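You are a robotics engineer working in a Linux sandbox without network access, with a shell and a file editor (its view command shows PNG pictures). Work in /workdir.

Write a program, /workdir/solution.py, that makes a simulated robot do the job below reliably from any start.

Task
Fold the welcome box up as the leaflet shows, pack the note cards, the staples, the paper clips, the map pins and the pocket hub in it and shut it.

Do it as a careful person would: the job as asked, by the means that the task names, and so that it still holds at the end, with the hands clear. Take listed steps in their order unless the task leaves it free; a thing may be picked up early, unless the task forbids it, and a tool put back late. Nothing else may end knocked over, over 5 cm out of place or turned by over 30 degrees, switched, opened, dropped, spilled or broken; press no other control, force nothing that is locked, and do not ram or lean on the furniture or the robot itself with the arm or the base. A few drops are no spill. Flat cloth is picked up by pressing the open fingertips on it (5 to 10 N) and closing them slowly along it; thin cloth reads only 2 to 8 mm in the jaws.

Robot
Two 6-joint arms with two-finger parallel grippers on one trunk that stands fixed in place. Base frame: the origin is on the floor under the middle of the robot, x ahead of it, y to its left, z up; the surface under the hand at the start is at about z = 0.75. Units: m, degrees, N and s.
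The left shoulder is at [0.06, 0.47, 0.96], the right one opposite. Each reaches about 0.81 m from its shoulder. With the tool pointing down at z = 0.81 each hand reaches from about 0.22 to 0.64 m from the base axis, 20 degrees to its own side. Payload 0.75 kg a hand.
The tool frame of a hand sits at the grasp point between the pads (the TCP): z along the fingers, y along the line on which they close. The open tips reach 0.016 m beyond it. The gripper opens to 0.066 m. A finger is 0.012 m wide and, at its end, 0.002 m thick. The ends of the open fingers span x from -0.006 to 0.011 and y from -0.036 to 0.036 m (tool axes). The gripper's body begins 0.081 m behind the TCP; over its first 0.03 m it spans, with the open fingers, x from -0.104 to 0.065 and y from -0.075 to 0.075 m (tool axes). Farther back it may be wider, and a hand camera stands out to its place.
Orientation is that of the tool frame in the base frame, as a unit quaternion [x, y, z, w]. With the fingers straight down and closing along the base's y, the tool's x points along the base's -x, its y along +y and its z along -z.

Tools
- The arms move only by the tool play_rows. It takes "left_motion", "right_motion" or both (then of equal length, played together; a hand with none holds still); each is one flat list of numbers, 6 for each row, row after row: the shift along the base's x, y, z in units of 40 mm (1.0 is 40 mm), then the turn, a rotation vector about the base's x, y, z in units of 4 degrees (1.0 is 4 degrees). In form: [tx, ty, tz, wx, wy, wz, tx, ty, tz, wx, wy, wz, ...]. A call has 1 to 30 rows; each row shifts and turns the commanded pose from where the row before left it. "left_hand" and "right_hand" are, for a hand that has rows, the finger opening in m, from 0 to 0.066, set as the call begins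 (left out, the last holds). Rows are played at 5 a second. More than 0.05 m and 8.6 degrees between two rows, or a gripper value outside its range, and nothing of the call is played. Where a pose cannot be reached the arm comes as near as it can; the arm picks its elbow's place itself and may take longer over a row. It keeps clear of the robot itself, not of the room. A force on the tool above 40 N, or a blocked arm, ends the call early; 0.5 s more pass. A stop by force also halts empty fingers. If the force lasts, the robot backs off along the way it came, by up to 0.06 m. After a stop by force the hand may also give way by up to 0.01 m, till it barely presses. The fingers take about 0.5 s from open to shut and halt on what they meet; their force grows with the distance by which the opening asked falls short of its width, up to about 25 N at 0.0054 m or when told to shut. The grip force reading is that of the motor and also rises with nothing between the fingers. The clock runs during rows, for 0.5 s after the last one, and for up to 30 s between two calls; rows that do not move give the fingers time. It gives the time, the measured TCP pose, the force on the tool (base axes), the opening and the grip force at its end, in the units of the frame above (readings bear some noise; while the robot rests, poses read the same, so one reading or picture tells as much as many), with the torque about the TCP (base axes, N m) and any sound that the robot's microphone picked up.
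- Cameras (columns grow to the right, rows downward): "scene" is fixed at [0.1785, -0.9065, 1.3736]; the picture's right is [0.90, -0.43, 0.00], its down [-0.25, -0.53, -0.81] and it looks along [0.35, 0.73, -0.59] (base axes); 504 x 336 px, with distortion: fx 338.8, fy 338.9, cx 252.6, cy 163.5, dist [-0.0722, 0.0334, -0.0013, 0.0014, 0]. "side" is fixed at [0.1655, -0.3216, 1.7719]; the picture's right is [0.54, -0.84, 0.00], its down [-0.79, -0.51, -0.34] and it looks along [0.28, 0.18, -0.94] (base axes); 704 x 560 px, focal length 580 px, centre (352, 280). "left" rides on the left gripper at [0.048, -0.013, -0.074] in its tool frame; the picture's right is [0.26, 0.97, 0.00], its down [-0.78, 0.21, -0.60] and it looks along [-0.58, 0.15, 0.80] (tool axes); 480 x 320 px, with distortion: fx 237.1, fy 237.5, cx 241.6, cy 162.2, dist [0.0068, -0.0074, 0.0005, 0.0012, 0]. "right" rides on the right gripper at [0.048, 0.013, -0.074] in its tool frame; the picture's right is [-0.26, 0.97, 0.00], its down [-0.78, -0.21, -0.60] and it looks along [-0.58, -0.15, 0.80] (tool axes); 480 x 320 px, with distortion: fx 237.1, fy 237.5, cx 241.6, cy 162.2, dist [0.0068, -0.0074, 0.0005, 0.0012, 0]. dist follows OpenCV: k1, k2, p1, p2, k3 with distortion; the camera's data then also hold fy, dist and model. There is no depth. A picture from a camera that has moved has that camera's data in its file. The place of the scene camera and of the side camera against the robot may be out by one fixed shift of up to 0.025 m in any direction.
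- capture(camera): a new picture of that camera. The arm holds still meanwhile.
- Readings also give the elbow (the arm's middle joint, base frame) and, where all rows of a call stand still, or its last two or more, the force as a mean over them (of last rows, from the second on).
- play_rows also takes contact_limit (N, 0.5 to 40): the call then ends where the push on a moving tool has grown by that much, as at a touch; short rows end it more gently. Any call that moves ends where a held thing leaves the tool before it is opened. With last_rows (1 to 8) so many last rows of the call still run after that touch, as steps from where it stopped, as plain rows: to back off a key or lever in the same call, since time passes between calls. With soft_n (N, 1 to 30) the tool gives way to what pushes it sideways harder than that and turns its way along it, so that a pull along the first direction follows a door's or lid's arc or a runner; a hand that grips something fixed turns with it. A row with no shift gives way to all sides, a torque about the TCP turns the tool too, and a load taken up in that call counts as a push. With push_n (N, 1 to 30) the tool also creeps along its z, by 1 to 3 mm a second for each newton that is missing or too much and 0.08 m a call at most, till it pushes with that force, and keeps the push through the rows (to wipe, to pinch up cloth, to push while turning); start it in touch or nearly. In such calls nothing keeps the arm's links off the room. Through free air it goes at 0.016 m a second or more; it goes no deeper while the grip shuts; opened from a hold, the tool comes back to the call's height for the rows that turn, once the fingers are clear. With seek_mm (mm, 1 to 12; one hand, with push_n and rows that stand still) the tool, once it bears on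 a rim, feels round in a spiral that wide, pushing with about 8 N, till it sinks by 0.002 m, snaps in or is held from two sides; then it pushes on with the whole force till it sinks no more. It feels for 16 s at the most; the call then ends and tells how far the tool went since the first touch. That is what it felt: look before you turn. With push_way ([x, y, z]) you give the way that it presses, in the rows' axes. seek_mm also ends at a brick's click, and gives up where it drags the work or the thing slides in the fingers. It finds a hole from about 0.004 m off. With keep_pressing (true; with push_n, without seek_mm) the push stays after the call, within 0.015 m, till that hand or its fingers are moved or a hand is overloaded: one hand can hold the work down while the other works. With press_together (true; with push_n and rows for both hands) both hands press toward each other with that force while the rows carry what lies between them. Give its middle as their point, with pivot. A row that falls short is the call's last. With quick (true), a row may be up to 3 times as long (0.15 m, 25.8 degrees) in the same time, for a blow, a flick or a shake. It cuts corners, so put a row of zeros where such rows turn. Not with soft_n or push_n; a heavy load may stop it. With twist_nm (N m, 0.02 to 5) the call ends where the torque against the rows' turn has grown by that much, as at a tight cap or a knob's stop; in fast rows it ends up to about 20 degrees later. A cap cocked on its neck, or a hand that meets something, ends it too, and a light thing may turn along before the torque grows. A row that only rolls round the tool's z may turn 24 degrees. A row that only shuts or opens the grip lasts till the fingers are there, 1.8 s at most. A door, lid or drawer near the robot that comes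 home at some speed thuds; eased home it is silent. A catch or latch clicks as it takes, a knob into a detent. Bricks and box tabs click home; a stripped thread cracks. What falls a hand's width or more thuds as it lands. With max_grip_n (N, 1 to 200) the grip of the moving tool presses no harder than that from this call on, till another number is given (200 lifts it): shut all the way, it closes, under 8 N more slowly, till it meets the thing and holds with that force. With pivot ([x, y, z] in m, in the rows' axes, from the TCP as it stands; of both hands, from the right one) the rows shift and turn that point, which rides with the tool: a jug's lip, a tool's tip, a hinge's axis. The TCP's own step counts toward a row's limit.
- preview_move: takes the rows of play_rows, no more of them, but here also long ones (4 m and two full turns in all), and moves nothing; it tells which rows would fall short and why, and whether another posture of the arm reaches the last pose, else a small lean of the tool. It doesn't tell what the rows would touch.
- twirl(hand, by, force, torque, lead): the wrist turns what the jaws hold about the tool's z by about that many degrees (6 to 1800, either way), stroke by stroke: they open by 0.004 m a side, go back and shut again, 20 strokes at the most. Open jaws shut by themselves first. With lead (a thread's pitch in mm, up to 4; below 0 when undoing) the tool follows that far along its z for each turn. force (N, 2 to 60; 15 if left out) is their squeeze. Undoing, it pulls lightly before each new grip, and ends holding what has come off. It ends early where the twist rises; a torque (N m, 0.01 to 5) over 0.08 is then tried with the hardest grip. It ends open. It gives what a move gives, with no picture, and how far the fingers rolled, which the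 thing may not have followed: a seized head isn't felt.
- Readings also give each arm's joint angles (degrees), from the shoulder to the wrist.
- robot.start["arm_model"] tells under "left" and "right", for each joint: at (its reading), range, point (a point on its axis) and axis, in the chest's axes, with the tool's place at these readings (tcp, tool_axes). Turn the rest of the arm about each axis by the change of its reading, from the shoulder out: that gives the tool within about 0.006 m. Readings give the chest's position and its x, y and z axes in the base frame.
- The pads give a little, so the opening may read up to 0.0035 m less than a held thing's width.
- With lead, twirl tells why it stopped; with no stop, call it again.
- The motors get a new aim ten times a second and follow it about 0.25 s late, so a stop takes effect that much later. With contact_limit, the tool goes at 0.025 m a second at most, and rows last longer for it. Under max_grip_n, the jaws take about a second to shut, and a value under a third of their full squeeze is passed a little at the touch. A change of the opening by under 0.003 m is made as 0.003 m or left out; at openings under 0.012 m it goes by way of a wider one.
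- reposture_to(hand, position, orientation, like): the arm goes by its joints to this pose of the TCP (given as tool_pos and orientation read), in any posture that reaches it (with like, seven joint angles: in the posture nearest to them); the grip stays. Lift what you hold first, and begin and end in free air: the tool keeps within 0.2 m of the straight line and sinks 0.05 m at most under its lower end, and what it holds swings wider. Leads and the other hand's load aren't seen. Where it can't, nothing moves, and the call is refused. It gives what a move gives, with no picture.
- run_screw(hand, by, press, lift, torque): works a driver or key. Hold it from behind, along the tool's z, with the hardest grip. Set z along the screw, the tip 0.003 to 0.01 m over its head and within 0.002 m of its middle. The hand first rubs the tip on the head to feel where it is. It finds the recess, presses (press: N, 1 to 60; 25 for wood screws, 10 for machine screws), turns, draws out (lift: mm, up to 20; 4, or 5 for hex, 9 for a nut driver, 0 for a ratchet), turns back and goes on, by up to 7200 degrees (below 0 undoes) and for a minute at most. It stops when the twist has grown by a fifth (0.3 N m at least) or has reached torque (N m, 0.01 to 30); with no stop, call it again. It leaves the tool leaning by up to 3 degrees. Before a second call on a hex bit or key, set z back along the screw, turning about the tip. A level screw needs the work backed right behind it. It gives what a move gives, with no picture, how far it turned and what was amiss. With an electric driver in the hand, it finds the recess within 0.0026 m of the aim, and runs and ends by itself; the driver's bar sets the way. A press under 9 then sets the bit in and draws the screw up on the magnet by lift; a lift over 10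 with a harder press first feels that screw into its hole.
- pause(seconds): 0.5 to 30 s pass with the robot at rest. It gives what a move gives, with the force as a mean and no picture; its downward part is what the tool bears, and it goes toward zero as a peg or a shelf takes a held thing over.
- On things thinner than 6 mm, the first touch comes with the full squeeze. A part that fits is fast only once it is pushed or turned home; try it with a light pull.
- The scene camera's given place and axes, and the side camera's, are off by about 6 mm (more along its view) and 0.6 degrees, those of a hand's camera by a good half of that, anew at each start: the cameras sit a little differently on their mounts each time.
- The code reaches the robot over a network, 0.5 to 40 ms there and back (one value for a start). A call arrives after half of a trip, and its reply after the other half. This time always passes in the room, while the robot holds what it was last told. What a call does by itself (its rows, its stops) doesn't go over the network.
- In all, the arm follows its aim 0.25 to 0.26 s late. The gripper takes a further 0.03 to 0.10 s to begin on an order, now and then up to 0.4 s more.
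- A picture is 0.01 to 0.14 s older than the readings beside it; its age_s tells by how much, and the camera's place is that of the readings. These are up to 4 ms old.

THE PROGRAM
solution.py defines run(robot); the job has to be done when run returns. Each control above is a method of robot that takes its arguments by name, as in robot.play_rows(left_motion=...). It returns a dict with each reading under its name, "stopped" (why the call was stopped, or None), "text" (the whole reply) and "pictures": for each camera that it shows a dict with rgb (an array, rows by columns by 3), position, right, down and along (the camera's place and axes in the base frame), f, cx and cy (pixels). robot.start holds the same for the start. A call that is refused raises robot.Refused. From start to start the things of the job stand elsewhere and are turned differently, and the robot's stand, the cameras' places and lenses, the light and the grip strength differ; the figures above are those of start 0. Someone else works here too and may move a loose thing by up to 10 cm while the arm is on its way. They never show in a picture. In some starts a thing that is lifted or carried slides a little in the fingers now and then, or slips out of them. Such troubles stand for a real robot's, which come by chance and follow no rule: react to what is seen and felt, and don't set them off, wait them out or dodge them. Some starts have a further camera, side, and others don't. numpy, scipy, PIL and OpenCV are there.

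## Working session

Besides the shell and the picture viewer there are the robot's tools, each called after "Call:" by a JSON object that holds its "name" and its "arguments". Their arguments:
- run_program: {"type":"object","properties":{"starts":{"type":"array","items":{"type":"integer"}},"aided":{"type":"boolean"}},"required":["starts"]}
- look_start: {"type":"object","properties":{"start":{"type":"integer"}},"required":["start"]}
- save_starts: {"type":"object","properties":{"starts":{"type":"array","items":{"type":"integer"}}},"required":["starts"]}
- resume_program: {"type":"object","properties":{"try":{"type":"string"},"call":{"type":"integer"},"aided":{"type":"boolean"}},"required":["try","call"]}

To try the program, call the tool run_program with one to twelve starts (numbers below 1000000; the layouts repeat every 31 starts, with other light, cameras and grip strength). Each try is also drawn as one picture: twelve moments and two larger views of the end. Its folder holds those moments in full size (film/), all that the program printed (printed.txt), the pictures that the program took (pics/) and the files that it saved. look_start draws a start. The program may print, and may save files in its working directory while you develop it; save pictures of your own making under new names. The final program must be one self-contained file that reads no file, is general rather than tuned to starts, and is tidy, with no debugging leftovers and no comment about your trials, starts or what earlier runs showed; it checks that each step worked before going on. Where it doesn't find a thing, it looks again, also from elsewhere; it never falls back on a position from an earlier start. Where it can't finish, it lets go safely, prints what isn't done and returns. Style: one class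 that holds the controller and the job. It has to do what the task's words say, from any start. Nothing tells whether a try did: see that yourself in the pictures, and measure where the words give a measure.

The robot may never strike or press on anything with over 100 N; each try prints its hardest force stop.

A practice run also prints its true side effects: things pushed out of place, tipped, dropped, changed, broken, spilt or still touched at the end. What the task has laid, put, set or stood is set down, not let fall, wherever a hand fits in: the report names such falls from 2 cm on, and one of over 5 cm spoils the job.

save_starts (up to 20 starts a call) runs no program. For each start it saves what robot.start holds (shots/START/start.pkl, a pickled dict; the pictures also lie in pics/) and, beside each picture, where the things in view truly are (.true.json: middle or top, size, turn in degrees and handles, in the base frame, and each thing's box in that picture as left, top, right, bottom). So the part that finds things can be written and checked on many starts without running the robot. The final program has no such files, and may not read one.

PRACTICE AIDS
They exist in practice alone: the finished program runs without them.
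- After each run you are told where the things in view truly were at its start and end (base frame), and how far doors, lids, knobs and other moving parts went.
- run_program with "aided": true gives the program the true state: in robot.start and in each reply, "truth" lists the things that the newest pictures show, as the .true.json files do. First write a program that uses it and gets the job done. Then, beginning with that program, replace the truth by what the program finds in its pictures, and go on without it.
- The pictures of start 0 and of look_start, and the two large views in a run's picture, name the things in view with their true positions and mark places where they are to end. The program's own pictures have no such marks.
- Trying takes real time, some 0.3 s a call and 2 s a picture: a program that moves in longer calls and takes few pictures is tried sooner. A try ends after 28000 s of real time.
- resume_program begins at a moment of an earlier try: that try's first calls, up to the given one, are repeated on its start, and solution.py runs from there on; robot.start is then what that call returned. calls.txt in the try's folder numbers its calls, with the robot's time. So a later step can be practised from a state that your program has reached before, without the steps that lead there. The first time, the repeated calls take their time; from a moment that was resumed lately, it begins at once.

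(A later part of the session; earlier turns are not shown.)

```bash
cd /workdir && ls && cat mk && wc -l p/*.py src/*.py
```

```text
__pycache__
mk
p
pics
runs
shots
show.py
solution.py
src
start0
t1.py
t2.py
t3.py
t4.py
t5.py
v
#!/bin/sh
cd /workdir; cat p/[0-9]*.py p/dev.py p/x.py > solution.py; python3 -m py_compile solution.py
  229 p/1geom.py
  121 p/2arm.py
    0 p/3see.py
  231 p/4job.py
   57 p/dev.py
   13 p/x.py
  119 src/ctl.py
   51 src/dev.py
   24 src/e1.py
   28 src/e2.py
   21 src/e3.py
   17 src/e4.py
   98 src/flat.py
   55 src/kin.py
 1064 total
```

```bash
cd /workdir && cat p/1geom.py p/2arm.py
```

```text
"""Folds a roll-end mailer box, packs five goods into it and shuts it."""
import re
from types import SimpleNamespace as Rec

import cv2
import numpy as np
from scipy.ndimage import gaussian_filter1d
from scipy.optimize import least_squares
from scipy.spatial.transform import Rotation

rad, deg, norm = np.radians, np.degrees, np.linalg.norm
TABLE = 0.75

# The arms: shoulders, joint signs, limits and axes, link masses (link, kg, centre).
SHOULDER = {"left": np.array([0.06, 0.47, 0.96]), "right": np.array([0.06, -0.47, 0.96])}
JOINT_SIGN = {"left": np.array([-1.0, 1, 1, -1, 1, -1]), "right": np.ones(6)}
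JOINT_LOW = rad([-175, -104, 2, -175, -105, -175])
JOINT_HIGH = rad([175, 70, 178, 175, 126, 175])
JOINT_AXIS = (2, 1, 1, 2, 1, 2)
MASSES = ((1, 0.79, (0.02, 0, 0.22)), (2, 0.32, (0, 0, 0.105)), (3, 0.41, (0, 0, 0.05)),
          (4, 0.12, (0, 0, 0.047)), (5, 0.6, (-0.012, 0, -0.11)))
GIVE = np.array([0.9, 0.16, 0.2, 0.8, 0.4, 5])            # degrees per N m
STICK = np.array([0.25, 0.1, 0.22, 0.1, 0.13, 0.25])      # degrees lost to friction
STICK_LOAD = np.array([0, 0.095, 0.07, 0, 0, 0])          # more of them per N m
TIP, WIDE = 0.016, 0.066                                  # fingertip beyond the TCP; full opening

# The blank, lying flat: origin under the middle of its floor, y toward the lid.
BOARD = 0.0028


def both_sides(half):
    return half + [(-x, y) for x, y in half[::-1]]


def blank_panels():
    """Each panel's parent, a point of its crease, its way out from there, and its outline."""
    panels = {
        "floor": (None, (0, 0), (1, 0), both_sides([(0.1015, -0.0816), (0.1015, 0.0816)])),
        "front wall": ("floor", (0, -0.0816), (0, -1), both_sides([(0.1023, -0.1295), (0.1023, -0.0816)])),
        "wall top": ("front wall", (0, -0.1295), (0, -1), both_sides([(0.099, -0.1364), (0.099, -0.1295)])),
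        "inner wall": ("wall top", (0, -0.1364), (0, -1), both_sides([(0.0954, -0.1835), (0.099, -0.1364)])),
        "back wall": ("floor", (0, 0.0816), (0, 1), both_sides([(0.101, 0.0816), (0.101, 0.1291)])),
        "lid": ("back wall", (0, 0.1291), (0, 1), both_sides([(0.0968, 0.1291), (0.0968, 0.2823)])),
        "lid flap": ("lid", (0, 0.2823), (0, 1), both_sides([(0.0922, 0.2823), (0.08, 0.321)])),
    }
    paired = {
        "side": ("floor", (0.1015, 0), (1, 0),
                 [(0.1015, -0.0782), (0.149, -0.0782), (0.149, 0.0782), (0.1015, 0.0782)]),
        "front ear": ("side", (0.126, -0.0782), (0, -1),
                      [(0.1045, -0.1395), (0.1374, -0.1395), (0.1475, -0.1187), (0.1475, -0.0782),
                       (0.1045, -0.0782)]),
        "back ear": ("side", (0.126, 0.0782), (0, 1),
                     [(0.1045, 0.0782), (0.1475, 0.0782), (0.1475, 0.113), (0.137, 0.132), (0.1045, 0.132)]),
        "lid wing": ("lid", (0.0968, 0.219), (1, 0),
                     [(0.0968, 0.135), (0.1087, 0.139), (0.121, 0.1494), (0.131, 0.1643), (0.137, 0.1785),
                      (0.137, 0.259), (0.0968, 0.2745)]),
    }
    for side, s in (("right ", 1), ("left ", -1)):
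        for name, (parent, at, out, outline) in paired.items():
            panels[side + name] = (side + parent if parent == "side" else parent, (s * at[0], at[1]),
                                   (s * out[0], out[1]), [(s * x, y) for x, y in outline[::s]])
    return {name: Rec(parent=parent, outline=np.array(outline),
                      crease=pose([*at, BOARD / 2], rot_z(np.arctan2(out[1], out[0]))))
            for name, (parent, at, out, outline) in panels.items()}


def rot_x(a):
    c, s = np.cos(a), np.sin(a)
    return np.array([[1, 0, 0], [0, c, -s], [0, s, c]])


def rot_y(a):
    c, s = np.cos(a), np.sin(a)
    return np.array([[c, 0, s], [0, 1, 0], [-s, 0, c]])


def rot_z(a):
    c, s = np.cos(a), np.sin(a)
    return np.array([[c, -s, 0], [s, c, 0], [0, 0, 1]])


def rot_vector(R):
    return Rotation.from_matrix(R).as_rotvec()


def rot_matrix(v):
    return cv2.Rodrigues(np.array(v, float))[0]


def pose(p=(0, 0, 0), R=np.eye(3)):
    T = np.eye(4)
    T[:3, :3], T[:3, 3] = R, p
    return T


def inverse(T):
    return pose(-T[:3, :3].T @ T[:3, 3], T[:3, :3].T)


def apply(T, points):
    return np.asarray(points, float) @ T[:3, :3].T + T[:3, 3]


def unit(v):
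    return np.asarray(v, float) / norm(v)


def wrap(a):
    return (a + np.pi) % (2 * np.pi) - np.pi


def heading(T):
    return np.arctan2(T[1, 0], T[0, 0])


def axes(z, y):
    """The orientation with this z axis and its y axis nearest to the given one."""
    z = unit(z)
    y = unit(np.asarray(y, float) - z * np.dot(y, z))
    return np.c_[np.cross(y, z), y, z]


def blend(A, B, s):
    turn = rot_matrix(rot_vector(B[:3, :3] @ A[:3, :3].T) * s)
    return pose(A[:3, 3] + (B[:3, 3] - A[:3, 3]) * s, turn @ A[:3, :3])


def in_rows(start, path, speed, spin):
    """The poses, five a second, that follow a path at these speeds (m/s, degrees/s)."""
    rows = []
    for goal in path:
        seconds = max(norm(goal[:3, 3] - start[:3, 3]) / speed,
                      deg(norm(rot_vector(goal[:3, :3] @ start[:3, :3].T))) / spin)
        n = max(1, int(np.ceil(5 * seconds)))
        rows += [blend(start, goal, (i + 1) / n) for i in range(n)]
        start = goal
    return rows


def tip_at(frame, point, R, tool_point=(0, 0, TIP)):
    """The tool pose that puts a point of the tool on a point of the frame, turned by R in that frame."""
    return frame @ pose(np.asarray(point, float) - R @ np.asarray(tool_point, float), R)


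def link_frames(hand, q):
    frames = [pose(SHOULDER[hand], rot_z(q[0]))]
    for p, R in (((0, 0, 0), rot_y(q[1])), ((0.05955, 0, 0.3), rot_y(q[2])), ((0, 0, 0.2), rot_z(q[3])),
                 ((0, 0, 0.1), rot_y(q[4])), ((0, 0, 0.1998), rot_z(q[5]))):
        frames.append(frames[-1] @ pose(p, R))
    return frames


def forward(hand, q):
    return link_frames(hand, q)[-1]


def joints_for(hand, T, near=None):
    """The joint angles of a tool pose, or None where it is too far."""
    wrist = T[:3, 3] - 0.1998 * T[:3, 2] - SHOULDER[hand]
    upper, fore, crook = np.hypot(0.05955, 0.3), 0.3, np.arctan2(0.05955, 0.3)
    c = (wrist @ wrist - upper ** 2 - fore ** 2) / (2 * upper * fore)
    if abs(c) > 0.985:
        return None
    bend = np.arccos(c)
    q1 = np.arctan2(wrist[1], wrist[0])
    q2 = np.arctan2(norm(wrist[:2]), wrist[2]) - np.arctan2(fore * np.sin(bend), upper + fore * c) - crook
    M = (rot_z(q1) @ rot_y(q2 + bend + crook)).T @ T[:3, :3]
    q = np.array([q1, q2, bend + crook, np.arctan2(M[1, 2], M[0, 2]), np.arccos(np.clip(M[2, 2], -1, 1)),
                  np.arctan2(M[2, 1], -M[2, 0])])
    if near is None:
        return q
    if q[4] < rad(2):                                     # a straight wrist keeps the forearm's roll
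        q[3:] = near[3], q[4] * np.cos(q[3] - near[3]), q[5] + q[3] - near[3]
    both = (q, q + [0, 0, 0, np.pi, -2 * q[4], np.pi])
    return min((near + wrap(x - near) for x in both), key=lambda x: np.abs(x - near).sum())


def joint_room(q):
    return -99 if q is None else deg(min((q - JOINT_LOW).min(), (JOINT_HIGH - q).min()))


def joint_path(hand, poses, q=None):
    """Joint angles along poses, with more rows where the wrist swings; None where the arm can't follow."""
    path = []
    for T in poses:
        goals = [T]
        while goals:
            new = joints_for(hand, goals[-1], q)
            if joint_room(new) < 4 or len(goals) > 4:
                return None
            if q is not None and np.abs(new - q).max() > rad(10):
                goals.append(blend(forward(hand, q), goals[-1], 0.5))
            else:
                q = new
                path.append(q)
                goals.pop()
    return path


def joint_torques(frames, link, point, force):
    """What a force at a point of a link asks of each joint."""
    return np.array([np.cross(point - T[:3, 3], force) @ T[:3, k] if j <= link else 0.0
                     for j, (T, k) in enumerate(zip(frames, JOINT_AXIS))])


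def panel_frames(place, angles):
    """For each panel, what takes its points from the flat blank to the room."""
    frames = {}
    for name, panel in PANELS.items():
        frames[name] = place if panel.parent is None else (
            frames[panel.parent] @ panel.crease @ pose(R=rot_y(-rad(angles[name]))) @ inverse(panel.crease))
    return frames


def hand_points(opening):
    """Points on the fingers, and points on the rest of the hand, in the tool frame."""
    fingers = [(sx * (0.0055 + 0.33 * min(d, 0.068)), sy * (opening / 2 + y), TIP - d)
               for d in (0, 0.012, 0.024, 0.036, 0.05, 0.07, 0.09) for sx in (-1, 0, 1) for sy in (-1, 1)
               for y in (0.1 * d, min(0.0017 + 0.45 * d, 0.017 + 0.14 * d))]
    half = max(0.056, opening / 2 + 0.042)
    body = [(x, y, z) for x in (-0.024, 0.028) for y in np.linspace(-half, half, 7) for z in (-0.075, -0.11)]
    body += [(x, y, z) for y in (-0.025, 0.025) for x, z in (
        (0.065, -0.078), (0.06, -0.105), (-0.07, -0.1), (-0.095, -0.09), (-0.115, -0.085), (-0.125, -0.12),
        (-0.095, -0.15), (-0.06, -0.17), (0.035, -0.14), (0.035, -0.17), (0.03, -0.21), (-0.03, -0.21))]
    return np.array(fingers), np.array(body)


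PANELS = blank_panels()
DOWN = axes((0, 0, -1), (0, 1, 0))


class BoxPacker:
    """Drives both arms, keeps a model of the box and the goods up to date, and does the job."""

    def __init__(self, robot):
        self.robot = robot
        self.reading = robot.start
        self.arm = {hand: Rec(offset=np.zeros(6), slack=np.zeros(6), force=np.zeros(3), opening=WIDE,
                              command=None, q=None) for hand in SHOULDER}
        self.place = None
        self.angle = {name: 0.0 for name in PANELS}
        self.keep = 0.59

    # ------------------------------------------------------------------ the arms

    def call(self, control, **arguments):
        reply = getattr(self.robot, control)(**arguments)
        if "left_tool_pos" in reply:
            self.reading = reply
        return reply

    def read_pose(self, hand):
        return pose(self.reading[hand + "_tool_pos"],
                    Rotation.from_quat(self.reading[hand + "_orientation"]).as_matrix())

    def read_joints(self, hand):
        return rad(np.array(self.reading[hand + "_joint angles"])[[0, 1, 3, 4, 5, 6]]) * JOINT_SIGN[hand]

    def tool(self, hand):
        """Where the tool is, with the joints' zero errors taken out."""
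        q = self.read_joints(hand)
        return forward(hand, q + self.arm[hand].offset) @ inverse(forward(hand, q)) @ self.read_pose(hand)

    def aim(self, hand):
        return forward(hand, self.arm[hand].q)

    def opening(self, hand):
        return self.reading[hand + "_opening"]

    def sync(self, hand):
        """Makes the commanded pose known, from which rows count."""
        arm, T = self.arm[hand], pose((0, 0, 0.01)) @ self.read_pose(hand)
        self.call("reposture_to", hand=hand, position=T[:3, 3].tolist(),
                  orientation=Rotation.from_matrix(T[:3, :3]).as_quat().tolist(),
                  like=list(self.reading[hand + "_joint angles"]))
        arm.command, arm.q, arm.force = T, self.read_joints(hand) + arm.offset, np.zeros(3)

    def play(self, hand, path, opening=None, force=None, **options):
        """Plays joint angles as rows, allowing for sag and friction; force is what the fingertips are to exert."""
        arm = self.arm[hand]
        before = arm.force
        if force is not None:
            arm.force = np.array(force, float)
        if opening is not None:
            options[hand + "_hand"] = arm.opening = float(np.clip(opening, 0, WIDE))
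        rows, source = [], []
        for i, q in enumerate(path):
            frames = link_frames(hand, q)
            weight = sum(joint_torques(frames, link, apply(frames[link], centre), (0, 0, -9.81 * mass))
                         for link, mass, centre in MASSES)
            push = joint_torques(frames, 5, apply(frames[5], (0, 0, TIP)),
                                 before + (arm.force - before) * min(1, (i + 1) / min(3, len(path))))
            arm.slack = np.clip(arm.slack + (q - arm.q) / rad(0.15), -1, 1)
            lead = (STICK + STICK_LOAD * abs(weight - push)) * arm.slack + GIVE * (push - weight)
            for goal in in_rows(arm.command, [forward(hand, q - arm.offset + rad(lead))], 0.24, 42):
                rows.append([*(goal[:3, 3] - arm.command[:3, 3]) / 0.04,
                             *deg(rot_vector(goal[:3, :3] @ arm.command[:3, :3].T)) / 4])
                source.append(i)
                arm.q, arm.command = q, goal
        for first in range(0, len(rows), 30):
            motion = np.ravel(rows[first:first + 30]).tolist()
            reply = self.call("play_rows", **{hand + "_motion": motion}, **options)
            options.pop(hand + "_hand", None)
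            if reply["stopped"] or any("out of reach" in key for key in reply):
                arm.command, arm.q = self.read_pose(hand), self.read_joints(hand) + arm.offset
                if "left the tool" in str(reply["stopped"]):
                    row = first + int(re.search(r"row (\d+)", reply["stopped"])[1]) - 1
                    return self.play(hand, path[source[row]:], **options)
                arm.force = np.zeros(3)
                raise RuntimeError(f"the {hand} arm stopped: {reply['stopped'] or 'a row fell short'}")

    def move(self, hand, *poses, speed=0.1, spin=30, **options):
        """Goes straight through the poses."""
        path = joint_path(hand, in_rows(self.aim(hand), poses, speed, spin), self.arm[hand].q)
        if path is None:
            raise RuntimeError(f"the {hand} arm can't follow its path")
        self.play(hand, path, **options)

    def stay(self, hand, rows=1, **options):
        self.play(hand, [self.arm[hand].q] * rows, **options)

    def wait(self, seconds):
        self.call("pause", seconds=seconds)

    def travel(self, hand, goal, height=0.86, **options):
        """Goes up, over by the joints, and down to the goal."""
        def raised(T):
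            return pose((0, 0, max(0, height - T[2, 3]))) @ T

        start = self.aim(hand)
        up = joint_path(hand, in_rows(start, [raised(start)], 0.15, 30), self.arm[hand].q)
        down = joint_path(hand, [raised(goal)] + in_rows(raised(goal), [goal, goal], 0.12, 30))
        if up is None or down is None:
            raise RuntimeError(f"the {hand} arm finds no way")
        change = down[0] - up[-1]
        n = 1 + int(max(deg(np.abs(change[[0, 3, 4, 5]]).sum() + abs(change[1] + change[2])) / 7.5,
                        deg(np.abs(change[:3]).max()) / 3.5))
        over = []
        for i in range(1, n):
            q = up[-1] + change * i / n
            lifted = joints_for(hand, raised(forward(hand, q)), q)
            over.append(q if lifted is None else lifted)
        self.play(hand, up + over + down, **options)

    def press(self, hand, newtons):
        """Bears down with the fingertips, which are in touch, till the arm reads about this force."""
        self.stay(hand, 3, force=(0, 0, -newtons))
        felt = max(1.0, self.reading[hand + "_ft_force"][2])
        if abs(felt - newtons) > 3:
            self.stay(hand, 2, force=(0, 0, -newtons * np.clip(newtons / felt, 0.7, 1.8)))
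```

```bash
cd /workdir && cat p/4job.py p/dev.py p/x.py show.py
```

```text
    # ------------------------------------------------------------------ folding

    def crease(self, name, along=0.0):
        """The frame on a panel's crease, fixed to its parent: x outward, z toward the box's inside."""
        return panel_frames(self.place, self.angle)[PANELS[name].parent] @ PANELS[name].crease @ pose((0, along, 0))

    def best(self, hand, options, poses_of, opening):
        """The option whose poses the arm follows with the most room."""
        rated = []
        for option in options:
            poses = poses_of(option)
            path = joint_path(hand, in_rows(poses[0], poses, 0.2, 40))
            if path is not None:
                room = min(joint_room(q) for q in path)
                swing = deg(np.abs(np.diff(path, axis=0)).sum())
                rated.append((min(room, 25) - 0.05 * swing - 0.02 * deg(np.abs(path[0] - self.arm[hand].q).sum()), option))
        if not rated:
            raise RuntimeError(f"the {hand} hand can't get there")
        return max(rated, key=lambda pair: pair[0])[1]

    def stance(self, way, pin, opening, tilt, z=0.0):
        """One fingertip on the card beside a crease, the other out over the panel, tilted toward the first."""
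        R, tip = axes((0, 0, -1), (way.side, 0, 0)), (0, -way.side * opening / 2, TIP)
        T = tip_at(way.frame, (pin, 0, BOARD / 2 + z), rot_y(-rad(tilt)) @ R, tip)
        for _ in range(3 if way.planar and tilt > 0 else 0):
            out = way.frame[:3, :3].T @ (T[:3, 3] - SHOULDER[way.hand])
            lean = np.arctan(out[1] / out[0] * np.sin(rad(tilt)))
            T = tip_at(way.frame, (pin, 0, BOARD / 2 + z + 0.0055 * abs(np.sin(lean))),
                       rot_y(-rad(tilt)) @ rot_x(lean) @ R, tip)
        return T

    def pinch_way(self, name, tilt, hand="right"):
        ways = [Rec(hand=hand, frame=self.crease(name, along), side=side, planar=planar, tilt=tilt)
                for along in (0,) for side in (1, -1) for planar in (False, True)]
        out = ways[0].frame[:3, :3].T @ (ways[0].frame[:3, 3] - SHOULDER[hand])
        ways = [w for w in ways if not w.planar or abs(out[1]) < 0.65 * out[0]]
        return self.best(hand, ways, lambda w: [self.stance(w, -0.015, WIDE, 0, 0.08), self.stance(w, -0.015, WIDE, -3)]
                         + [self.stance(w, 0, 0.045, t) for t in np.linspace(0, tilt, 16)], WIDE)

    def fingertip(self, way, which):
        """Where the pinning (-1) or the lifting (1) fingertip is against the crease."""
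        return apply(inverse(way.frame) @ self.tool(way.hand), (0, which * way.side * self.opening(way.hand) / 2, TIP))

    def break_crease(self, way, length, top=20, excess=0.0007):
        """One finger pins the card beside the crease; the other takes the flat panel by its edge and rolls it up."""
        hand, span = way.hand, min(WIDE, length + 0.024)
        pin, lean = length - span, -deg((BOARD + excess) / span)
        self.travel(hand, self.stance(way, pin + 0.004, span, lean, 0.02), 0.84, opening=span, max_grip_n=200)
        self.move(hand, self.stance(way, pin + 0.004, span, lean), speed=0.04)
        self.move(hand, *[self.stance(way, pin, span, lean)] * 2, force=(0, 0, -2))
        self.press(hand, 23)
        self.stay(hand, opening=length - 0.012, max_grip_n=10)
        for tilts in [[0]] + np.array_split(np.arange(2, top + 1, 2), top // 10):
            span = self.opening(hand)
            pin = max(pin, length - span - 0.003)
            self.move(hand, *[self.stance(way, pin, span, t) for t in tilts], spin=11)
            if tilts[0] == 0:
                shift = self.fingertip(way, 1)[0] + 0.0007 - length
        self.wait(2)
        self.note(hand, "broken")
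        held = self.reading[hand + "_grasp_force"] > 3 and self.opening(hand) > length - 0.006
        self.stay(hand, 2, opening=self.opening(hand) + 0.008, max_grip_n=200, force=(0, 0, -5))
        self.move(hand, self.stance(way, pin, span + 0.004, top, 0.02), force=(0, 0, 0))
        self.move(hand, *[self.stance(way, -0.003, length + 0.012, t, 0.02) for t in np.linspace(top, 0, 6)[1:]], opening=length + 0.012)
        if held:
            way.frame = way.frame @ pose((shift, 0, 0))
        return held

    def pump(self, way, length, name):
        """With one finger in the crease, the other fetches the panel and rolls it farther."""
        hand, wide = way.hand, length + 0.012
        span = length * np.cos(rad(self.angle[name])) + 0.002
        self.move(hand, self.stance(way, -0.004, span + 0.008, 0), speed=0.05, opening=span + 0.008)
        if not self.arm[hand].force.any():
            self.press(hand, 18)
        self.move(hand, self.stance(way, -0.004, span, -1), speed=0.004, opening=span - 0.018, max_grip_n=11)
        self.note(hand, f"closed {self.fingertip(way, -1) * 1000}")
        for tilts in np.array_split(np.linspace(0, way.tilt, 16), 2):
            self.move(hand, *[self.stance(way, -0.002, self.opening(hand), t) for t in tilts], spin=20)
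        self.wait(5)
        self.note(hand, f"tilted {self.fingertip(way, -1) * 1000}")
        self.move(hand, self.stance(way, -0.002, wide, way.tilt), opening=wide, max_grip_n=200)
        self.move(hand, *[self.stance(way, -0.002, wide, t) for t in np.linspace(way.tilt, 0, 11)[1:]])
        self.note(hand, "back")

    def fork(self, way, length, name, lean):
        """Takes the panel by its faces and bends it well past upright."""
        hand, angle = way.hand, self.angle[name]
        skew = rad(90 - lean - angle)
        depth = min(0.028, (length - 0.006) * np.cos(skew))

        def held(tilt, at=None):
            """The lifting finger has the panel's edge at this depth, the other one's tip is on its face."""
            at = rad(90 + tilt if at is None else at)
            T = self.stance(way, length * np.cos(at), 0, tilt, length * np.sin(at) - BOARD / 2)
            return T @ pose((0, -way.side * depth * np.tan(rad(90 + tilt) - at) / 2, depth))

        gap = depth * np.tan(skew)
        self.move(hand, held(-lean, angle), speed=0.04, force=(0, 0, 0), opening=gap + 0.016)
        self.stay(hand, 3, opening=0, max_grip_n=16)
        self.move(hand, *[held(-lean, 90 - lean - deg(np.arctan(g / depth))) for g in np.arange(gap, 0, -0.003)], held(-lean))
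        self.note(hand, "closed")
        self.stay(hand, 2, opening=0, max_grip_n=200)
        self.note(hand, "forked")
        self.move(hand, *[held(t) for t in np.linspace(-lean, way.tilt, 16)])
        self.wait(8)
        self.note(hand, "bent")
        self.angle[name] = self.keep * (88 + way.tilt)
        self.move(hand, *[held(t) for t in np.linspace(way.tilt, self.angle[name] - 88, 12)])
        self.note(hand, "back")
        self.stay(hand, opening=0.02)
        self.move(hand, self.aim(hand) @ pose((0, 0, -0.05)))

    def roll(self, name, length, goal, hand="right"):
        """Sets the shut fingertips on a standing panel's edge and takes it round and down to this angle."""
        frame, angle = self.crease(name), self.angle[name]

        def stance(side, a, z=0.0):
            strip = 0.0069 * (name == "wall top")
            corner = rot_y(-rad(a)) @ (length - strip, 0, -BOARD / 2 * np.clip((a - 90) / 10, -1, 1))
            corner += rot_y(-rad(a * 0.45)) @ (strip, 0, 0)
            return tip_at(frame, corner + (0, 0, z), axes((0, 0, -1), (0, side, 0)))

        side = self.best(hand, (1, -1), lambda s: [stance(s, angle), stance(s, goal)], 0)
        self.travel(hand, stance(side, angle, 0.012), 0.82, opening=0.02, max_grip_n=200)
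        self.move(hand, stance(side, angle), speed=0.04)
        self.cap('left'); self.note(hand, "touch")
        self.move(hand, stance(side, 88), speed=0.01, force=frame[:3, :3] @ (-2, 0, -13))
        self.cap('left'); self.note(hand, "pressed")
        arc = [stance(side, a) for a in np.linspace(95, goal, 9)]
        self.move(hand, *arc[:3], speed=0.03, force=(0, 0, -13))
        self.note(hand, "roll")
        self.move(hand, *arc[3:], speed=0.03, force=(0, 0, -10))
        self.cap('left'); self.note(hand, "rolled")
        self.wait(8)
        self.note(hand, f"rolled {goal}")
        self.move(hand, *[stance(side, a, 0.002) for a in np.linspace(goal, goal * self.keep, 5)],
                  stance(side, goal * self.keep, 0.03), speed=0.06, force=(0, 0, 0))

    def drag(self, point, shift):
        """Slides the box by pressing on it at this point of its floor."""
        hand = "right"
        start = apply(self.place, (*point, BOARD))
        way = start - SHOULDER[hand]
        down = tip_at(pose(), start, rot_z(np.arctan2(way[1], way[0])) @ DOWN)
        shift = np.r_[shift, 0]
        self.travel(hand, pose((0, 0, 0.015)) @ down, opening=0.02)
        self.move(hand, down, speed=0.04)
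        self.stay(hand, 2, force=(0, 0, -9))
        self.move(hand, pose(shift) @ down, speed=0.05, force=(0, 0, -9) + 4.5 * unit(shift))
        self.stay(hand, 2, force=(0, 0, -9))
        self.move(hand, pose(shift + (0, 0, 0.07)) @ down, force=(0, 0, 0))

    def leaning(self, hand, point, tilt, roll=0):
        """The fingertips on a point, the tool leaning back toward its shoulder."""
        out = point - SHOULDER[hand]
        return tip_at(pose(), point, rot_z(np.arctan2(out[1], out[0])) @ rot_y(-rad(tilt)) @ DOWN @ rot_z(rad(roll)))

    def hold_down(self, hand, point, tilt=35):
        down = self.leaning(hand, apply(self.place, (*point, BOARD + 0.0055 * np.sin(rad(tilt)))), tilt)
        self.travel(hand, pose((0, 0, 0.02)) @ down, 0.84, opening=0.02, max_grip_n=200)
        self.move(hand, down, speed=0.04)
        self.press(hand, 14)

    def let_go(self, hand, height=0.08):
        self.move(hand, pose((0, 0, height)) @ self.aim(hand), force=(0, 0, 0))

    def turn_ear(self, name, goal, hand="right"):
        frame, angle = self.crease(name), self.angle[name]
        up = np.sign(frame[2, 1])

        def held(side, a, z=0.0):
            return tip_at(frame @ pose(R=rot_y(-rad(a))), (0.038, up * (0.002 + z), 0), axes((0, -up, 0), (0, 0, side)))

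        side = self.best(hand, (1, -1), lambda s: [held(s, a) for a in np.linspace(angle, goal, 8)], 0)
        self.travel(hand, held(side, angle, 0.035), 0.83, opening=0.022, max_grip_n=200)
        self.move(hand, held(side, angle), speed=0.06)
        self.stay(hand, opening=0, max_grip_n=200)
        self.note(hand, name)
        self.move(hand, *[held(side, a) for a in np.linspace(angle, 90, 14)], spin=41)
        self.note(hand, "90")
        self.move(hand, *[held(side, a) for a in np.linspace(90, goal, 14)], force=(0, 0, -7))
        self.wait(8)
        self.note(hand, "turned")
        self.move(hand, *[held(side, a) for a in np.linspace(goal, self.keep * goal, 9)[1:]], spin=41, force=(0, 0, 0))
        self.stay(hand, opening=0.018)
        self.move(hand, held(side, self.keep * goal, 0.04))

    def shift_box(self, name, point, goal, hand="right"):
        """Takes a standing wall near its top and slides the box to a new place."""
        frame = self.crease(name, point) @ pose(R=rot_y(-rad(self.angle[name])))

        def held(side, s, z=0.0):
            T = tip_at(frame, (0.022 + z, 0, 0), axes((-1, 0, 0), (0, 0, side)))
            return blend(self.place, goal, s) @ inverse(self.place) @ T

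        side = self.best(hand, (1, -1), lambda o: [held(o, s) for s in np.linspace(0, 1, 5)], 0)
        self.travel(hand, held(side, 0, 0.04), 0.84, opening=0.026, max_grip_n=200)
        self.move(hand, held(side, 0), speed=0.06)
        self.stay(hand, opening=0)
        self.move(hand, *[held(side, s) for s in np.linspace(0, 1, 6)[1:]], speed=0.06, spin=15)
        self.stay(hand, opening=0.02)
        self.move(hand, held(side, 1, 0.045))
        self.place = goal

    def lock_front(self, hand="right"):
        frame = self.crease("front wall")
        wall, slope = self.angle["front wall"], sum(self.angle[n] for n in ("front wall", "wall top", "inner wall"))

        def stance(side, a, opening, z=0.0):
            f = np.interp(a, (slope, 185, 230, 270), (wall, max(wall, 65), 82, 90))
            point = sum(rot_y(-rad(b)) @ v for b, v in (
                (f, (0.0479, 0, 0)), ((f + a) / 2, (0.0069, 0, 0)), (a, (0.036, 0, -BOARD / 2))))
            return tip_at(frame, point + (0, 0, z), axes((0, 0, -1), (side, 0, 0)), (0, -side * opening / 2, TIP))

        side = self.best(hand, (1, -1), lambda s: [stance(s, slope, 0.05, 0.02), stance(s, 270, 0.05)], 0)
        self.travel(hand, stance(side, slope, 0.052, 0.02), 0.86, opening=0.052, max_grip_n=200)
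        self.move(hand, stance(side, slope, 0.052), speed=0.03)
        for a in (185, 205, 228):
            self.move(hand, stance(side, a, 0.052), speed=0.015, force=(0, 0, -4 - (a - 185) / 10))
            self.note(hand, f"lock {a}"); self.cap('left')
        self.stay(hand, 3, opening=0, max_grip_n=24)
        self.move(hand, *[stance(side, a, w) for a, w in ((230, 0.042), (232, 0.032), (250, 0.02), (270, 0.01))], speed=0.007)
        self.note(hand, "closed"); self.cap('left')
        self.stay(hand, 2, opening=0, max_grip_n=200, force=(0, 0, 0))
        self.wait(3)
        self.note(hand, "squeezed")
        self.stay(hand, 2, opening=0.03)
        self.note(hand, "open")
        self.move(hand, pose((0, 0, 0.07)) @ self.aim(hand))


import pickle, copy, time, traceback
np.set_printoptions(precision=4,suppress=True,linewidth=200)
KNOWN=('taken','stopped','text','t','truth','pictures','chest position','chest axes','arm_model')
CAL={29:dict(right=[0.63,0.11,-0.25,-1.46,0.15,-1.07],left=[0.29,-0.29,0.37,-0.76,-0.44,-1.85]),20:dict(right=[0.44,-0.03,-0.02,-1.37,0.13,-1.0],left=[1.95,-1.1,0.94,-3.43,3.29,-2.6])}
def short(k): return ''.join(w[0] for w in k.split())
class Dev(BoxPacker):
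    def __init__(s,robot,state=None):
        super().__init__(robot); s.log=[]; s.truth={}; s.n=0; s.out=[]; s.states={}; s.verbose=True
        if state: s.__dict__.update(pickle.load(open(f'/workdir/runs/{state[0]}/states.pkl','rb'))[state[1]])
        s.take(robot.start)
    def p(s,*a): s.out.append(' '.join(str(x) for x in a))
    def mark(s,name):
        s.states[name]=copy.deepcopy({k:v for k,v in s.__dict__.items() if k not in('robot','reading','log','out','states')})
        if isinstance(name,str): s.p('MARK',name,s.n,'t',s.reading['t'])
    def call(s,control,**a):
        s.n+=1; return s.take(super().call(control,**a))
    def take(s,r):
        s.fresh=set()
        for t in r.get('truth') or []:
            k=t['name'].replace('welcome box ',''); s.truth[k]=t; s.fresh.add(k)
        if r.get('stopped'): s.p(s.n,'STOP',r['stopped'])
        for k in r:
            if k not in KNOWN and not k.startswith(('left_','right_')) and 'allow a turn' not in k and k!='stops so far': s.p(s.n,'NOTE',k,':',r[k])
        return r
    def cap(s,c,tag=''):
        p=s.call('capture',camera=c)['pictures'][c]
        s.log.append(dict(cam=c,tag=tag,pic=p,r={k:v for k,v in s.reading.items() if k not in('pictures','truth','text')},truth=dict(s.truth),fresh=s.fresh))
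    def shown(s,k,t):
        last=s.__dict__.setdefault('last',{}); new=abs(last.get(k,0)-t['now'])>1.2
        if new: last[k]=t['now']
        return new
    def tr(s):
        b=s.truth['welcome box']
        return ' '.join(map(str,['box',*b['centre'][:2],round(b['yaw']),f"tilt{b['tilt']}" if b['tilt'] else '',*[short(k)+'='+str(round(t['now'])) for k,t in s.truth.items() if 'now' in t and k in s.fresh and s.shown(k,t)]]))
    def note(s,h,tag=''):
        if not s.verbose: return
        B=s.place[:3,:3]
        s.p(f'{s.n:3d}',tag,'e',*(B.T@(s.tool(h)[:3,3]-s.aim(h)[:3,3])*1000).round().astype(int),'F',*(B.T@s.reading[h+'_ft_force']).round().astype(int),'op',round(s.opening(h)*1000,1),round(s.reading[h+'_grasp_force']),s.tr())
    def cheat(s,cams=('right',),tag=''):
        for c in cams: s.cap(c,tag)
        for k in PANELS:
            if k in s.truth: s.angle[k]=s.truth[k]['now']
        b=s.truth['welcome box']; s.place=pose([*b['centre'][:2],TABLE],rot_z(rad(b['yaw']))); s.p(s.n,'LOOK',tag,s.tr()); s.mark(s.n)
    def watch(s,h,pc,tgt):
        l=unit(np.array(tgt)-pc); y=unit(np.cross([0,0,1],l)); R=axes(l,y)@rot_y(rad(24))
        s.travel(h,pose(np.array(pc)-R@[0.048,0,-0.074],R),0.95,opening=WIDE)
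    def begin(s,n):
        for h in SHOULDER: s.arm[h].offset=rad(CAL[n][h]); s.sync(h)
        s.cheat(('side',))
def run(robot):
    t0=time.time(); d=Dev(robot,STATE)
    try: job(d)
    except Exception: d.p(traceback.format_exc()[-700:])
    d.p('real',round(time.time()-t0),'calls',d.n)
    pickle.dump(d.log,open('log.pkl','wb')); pickle.dump(d.states,open('states.pkl','wb')); open('out.txt','w').write('\n'.join(d.out)+'\n')
STATE=('031_start29','top')
def job(d):
    name='inner wall'
    def tot(): d.angle['wall top']=d.truth[name]['now']+d.truth['wall top']['now']
    way=d.pinch_way('wall top',55); L=.054; d.p(name,way.side,way.planar)
    tot(); d.travel('right',d.stance(way,0.025,0,-12,0.07),0.84,opening=0.03)
    d.fork(way,L,'wall top',12); d.cheat(('left','right'))
    tot(); d.roll('wall top',L,180); d.cheat(('left','right'))
    way=d.pinch_way('front wall',52); L=.0535
    d.travel('right',d.stance(way,-0.004,0.064,0,0.07),0.85,opening=0.064)
    for i in range(2): d.angle['front wall']=d.truth['front wall']['now']; d.pump(way,L,'front wall')
    d.let_go('right',0.09); d.cheat(('left','right'))
    d.lock_front(); d.cheat(('left','right'))
import sys,glob,pickle,cv2,numpy as np
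runs=sorted(glob.glob('runs/*')); a=sys.argv[1:]
run=[r for r in runs if a[0] in r][-1] if a and a[0]!='-' else runs[-1]
print(run); print(open(run+'/out.txt').read())
L=pickle.load(open(run+'/log.pkl','rb'))
if len(a)>1: L=[e for e in L if e['cam'] in a[1]]
ims=[]; cv2.imwrite('v/a.png',np.zeros((8,8,3),np.uint8))
if not L: sys.exit()
for i,e in enumerate(L):
    im=e['pic']['rgb']
    if e['cam']=='left': im=im[::-1,::-1].copy()
    im=cv2.resize(im,(480,320),interpolation=cv2.INTER_AREA); im=np.clip(im*(230/np.percentile(im,98)),0,255).astype(np.uint8)
    cv2.putText(im,f"{i} {e['cam']} {e['tag']}",(4,16),0,0.55,(255,0,0),2); ims.append(im)
n=3 if len(ims)<=9 else 4
while len(ims)%n: ims.append(ims[0]*0)
im=np.vstack([np.hstack(ims[i:i+n]) for i in range(0,len(ims),n)])
cv2.imwrite('v/a.png',cv2.resize(im,None,fx=1320/im.shape[1],fy=1320/im.shape[1],interpolation=cv2.INTER_AREA)[...,::-1])
```

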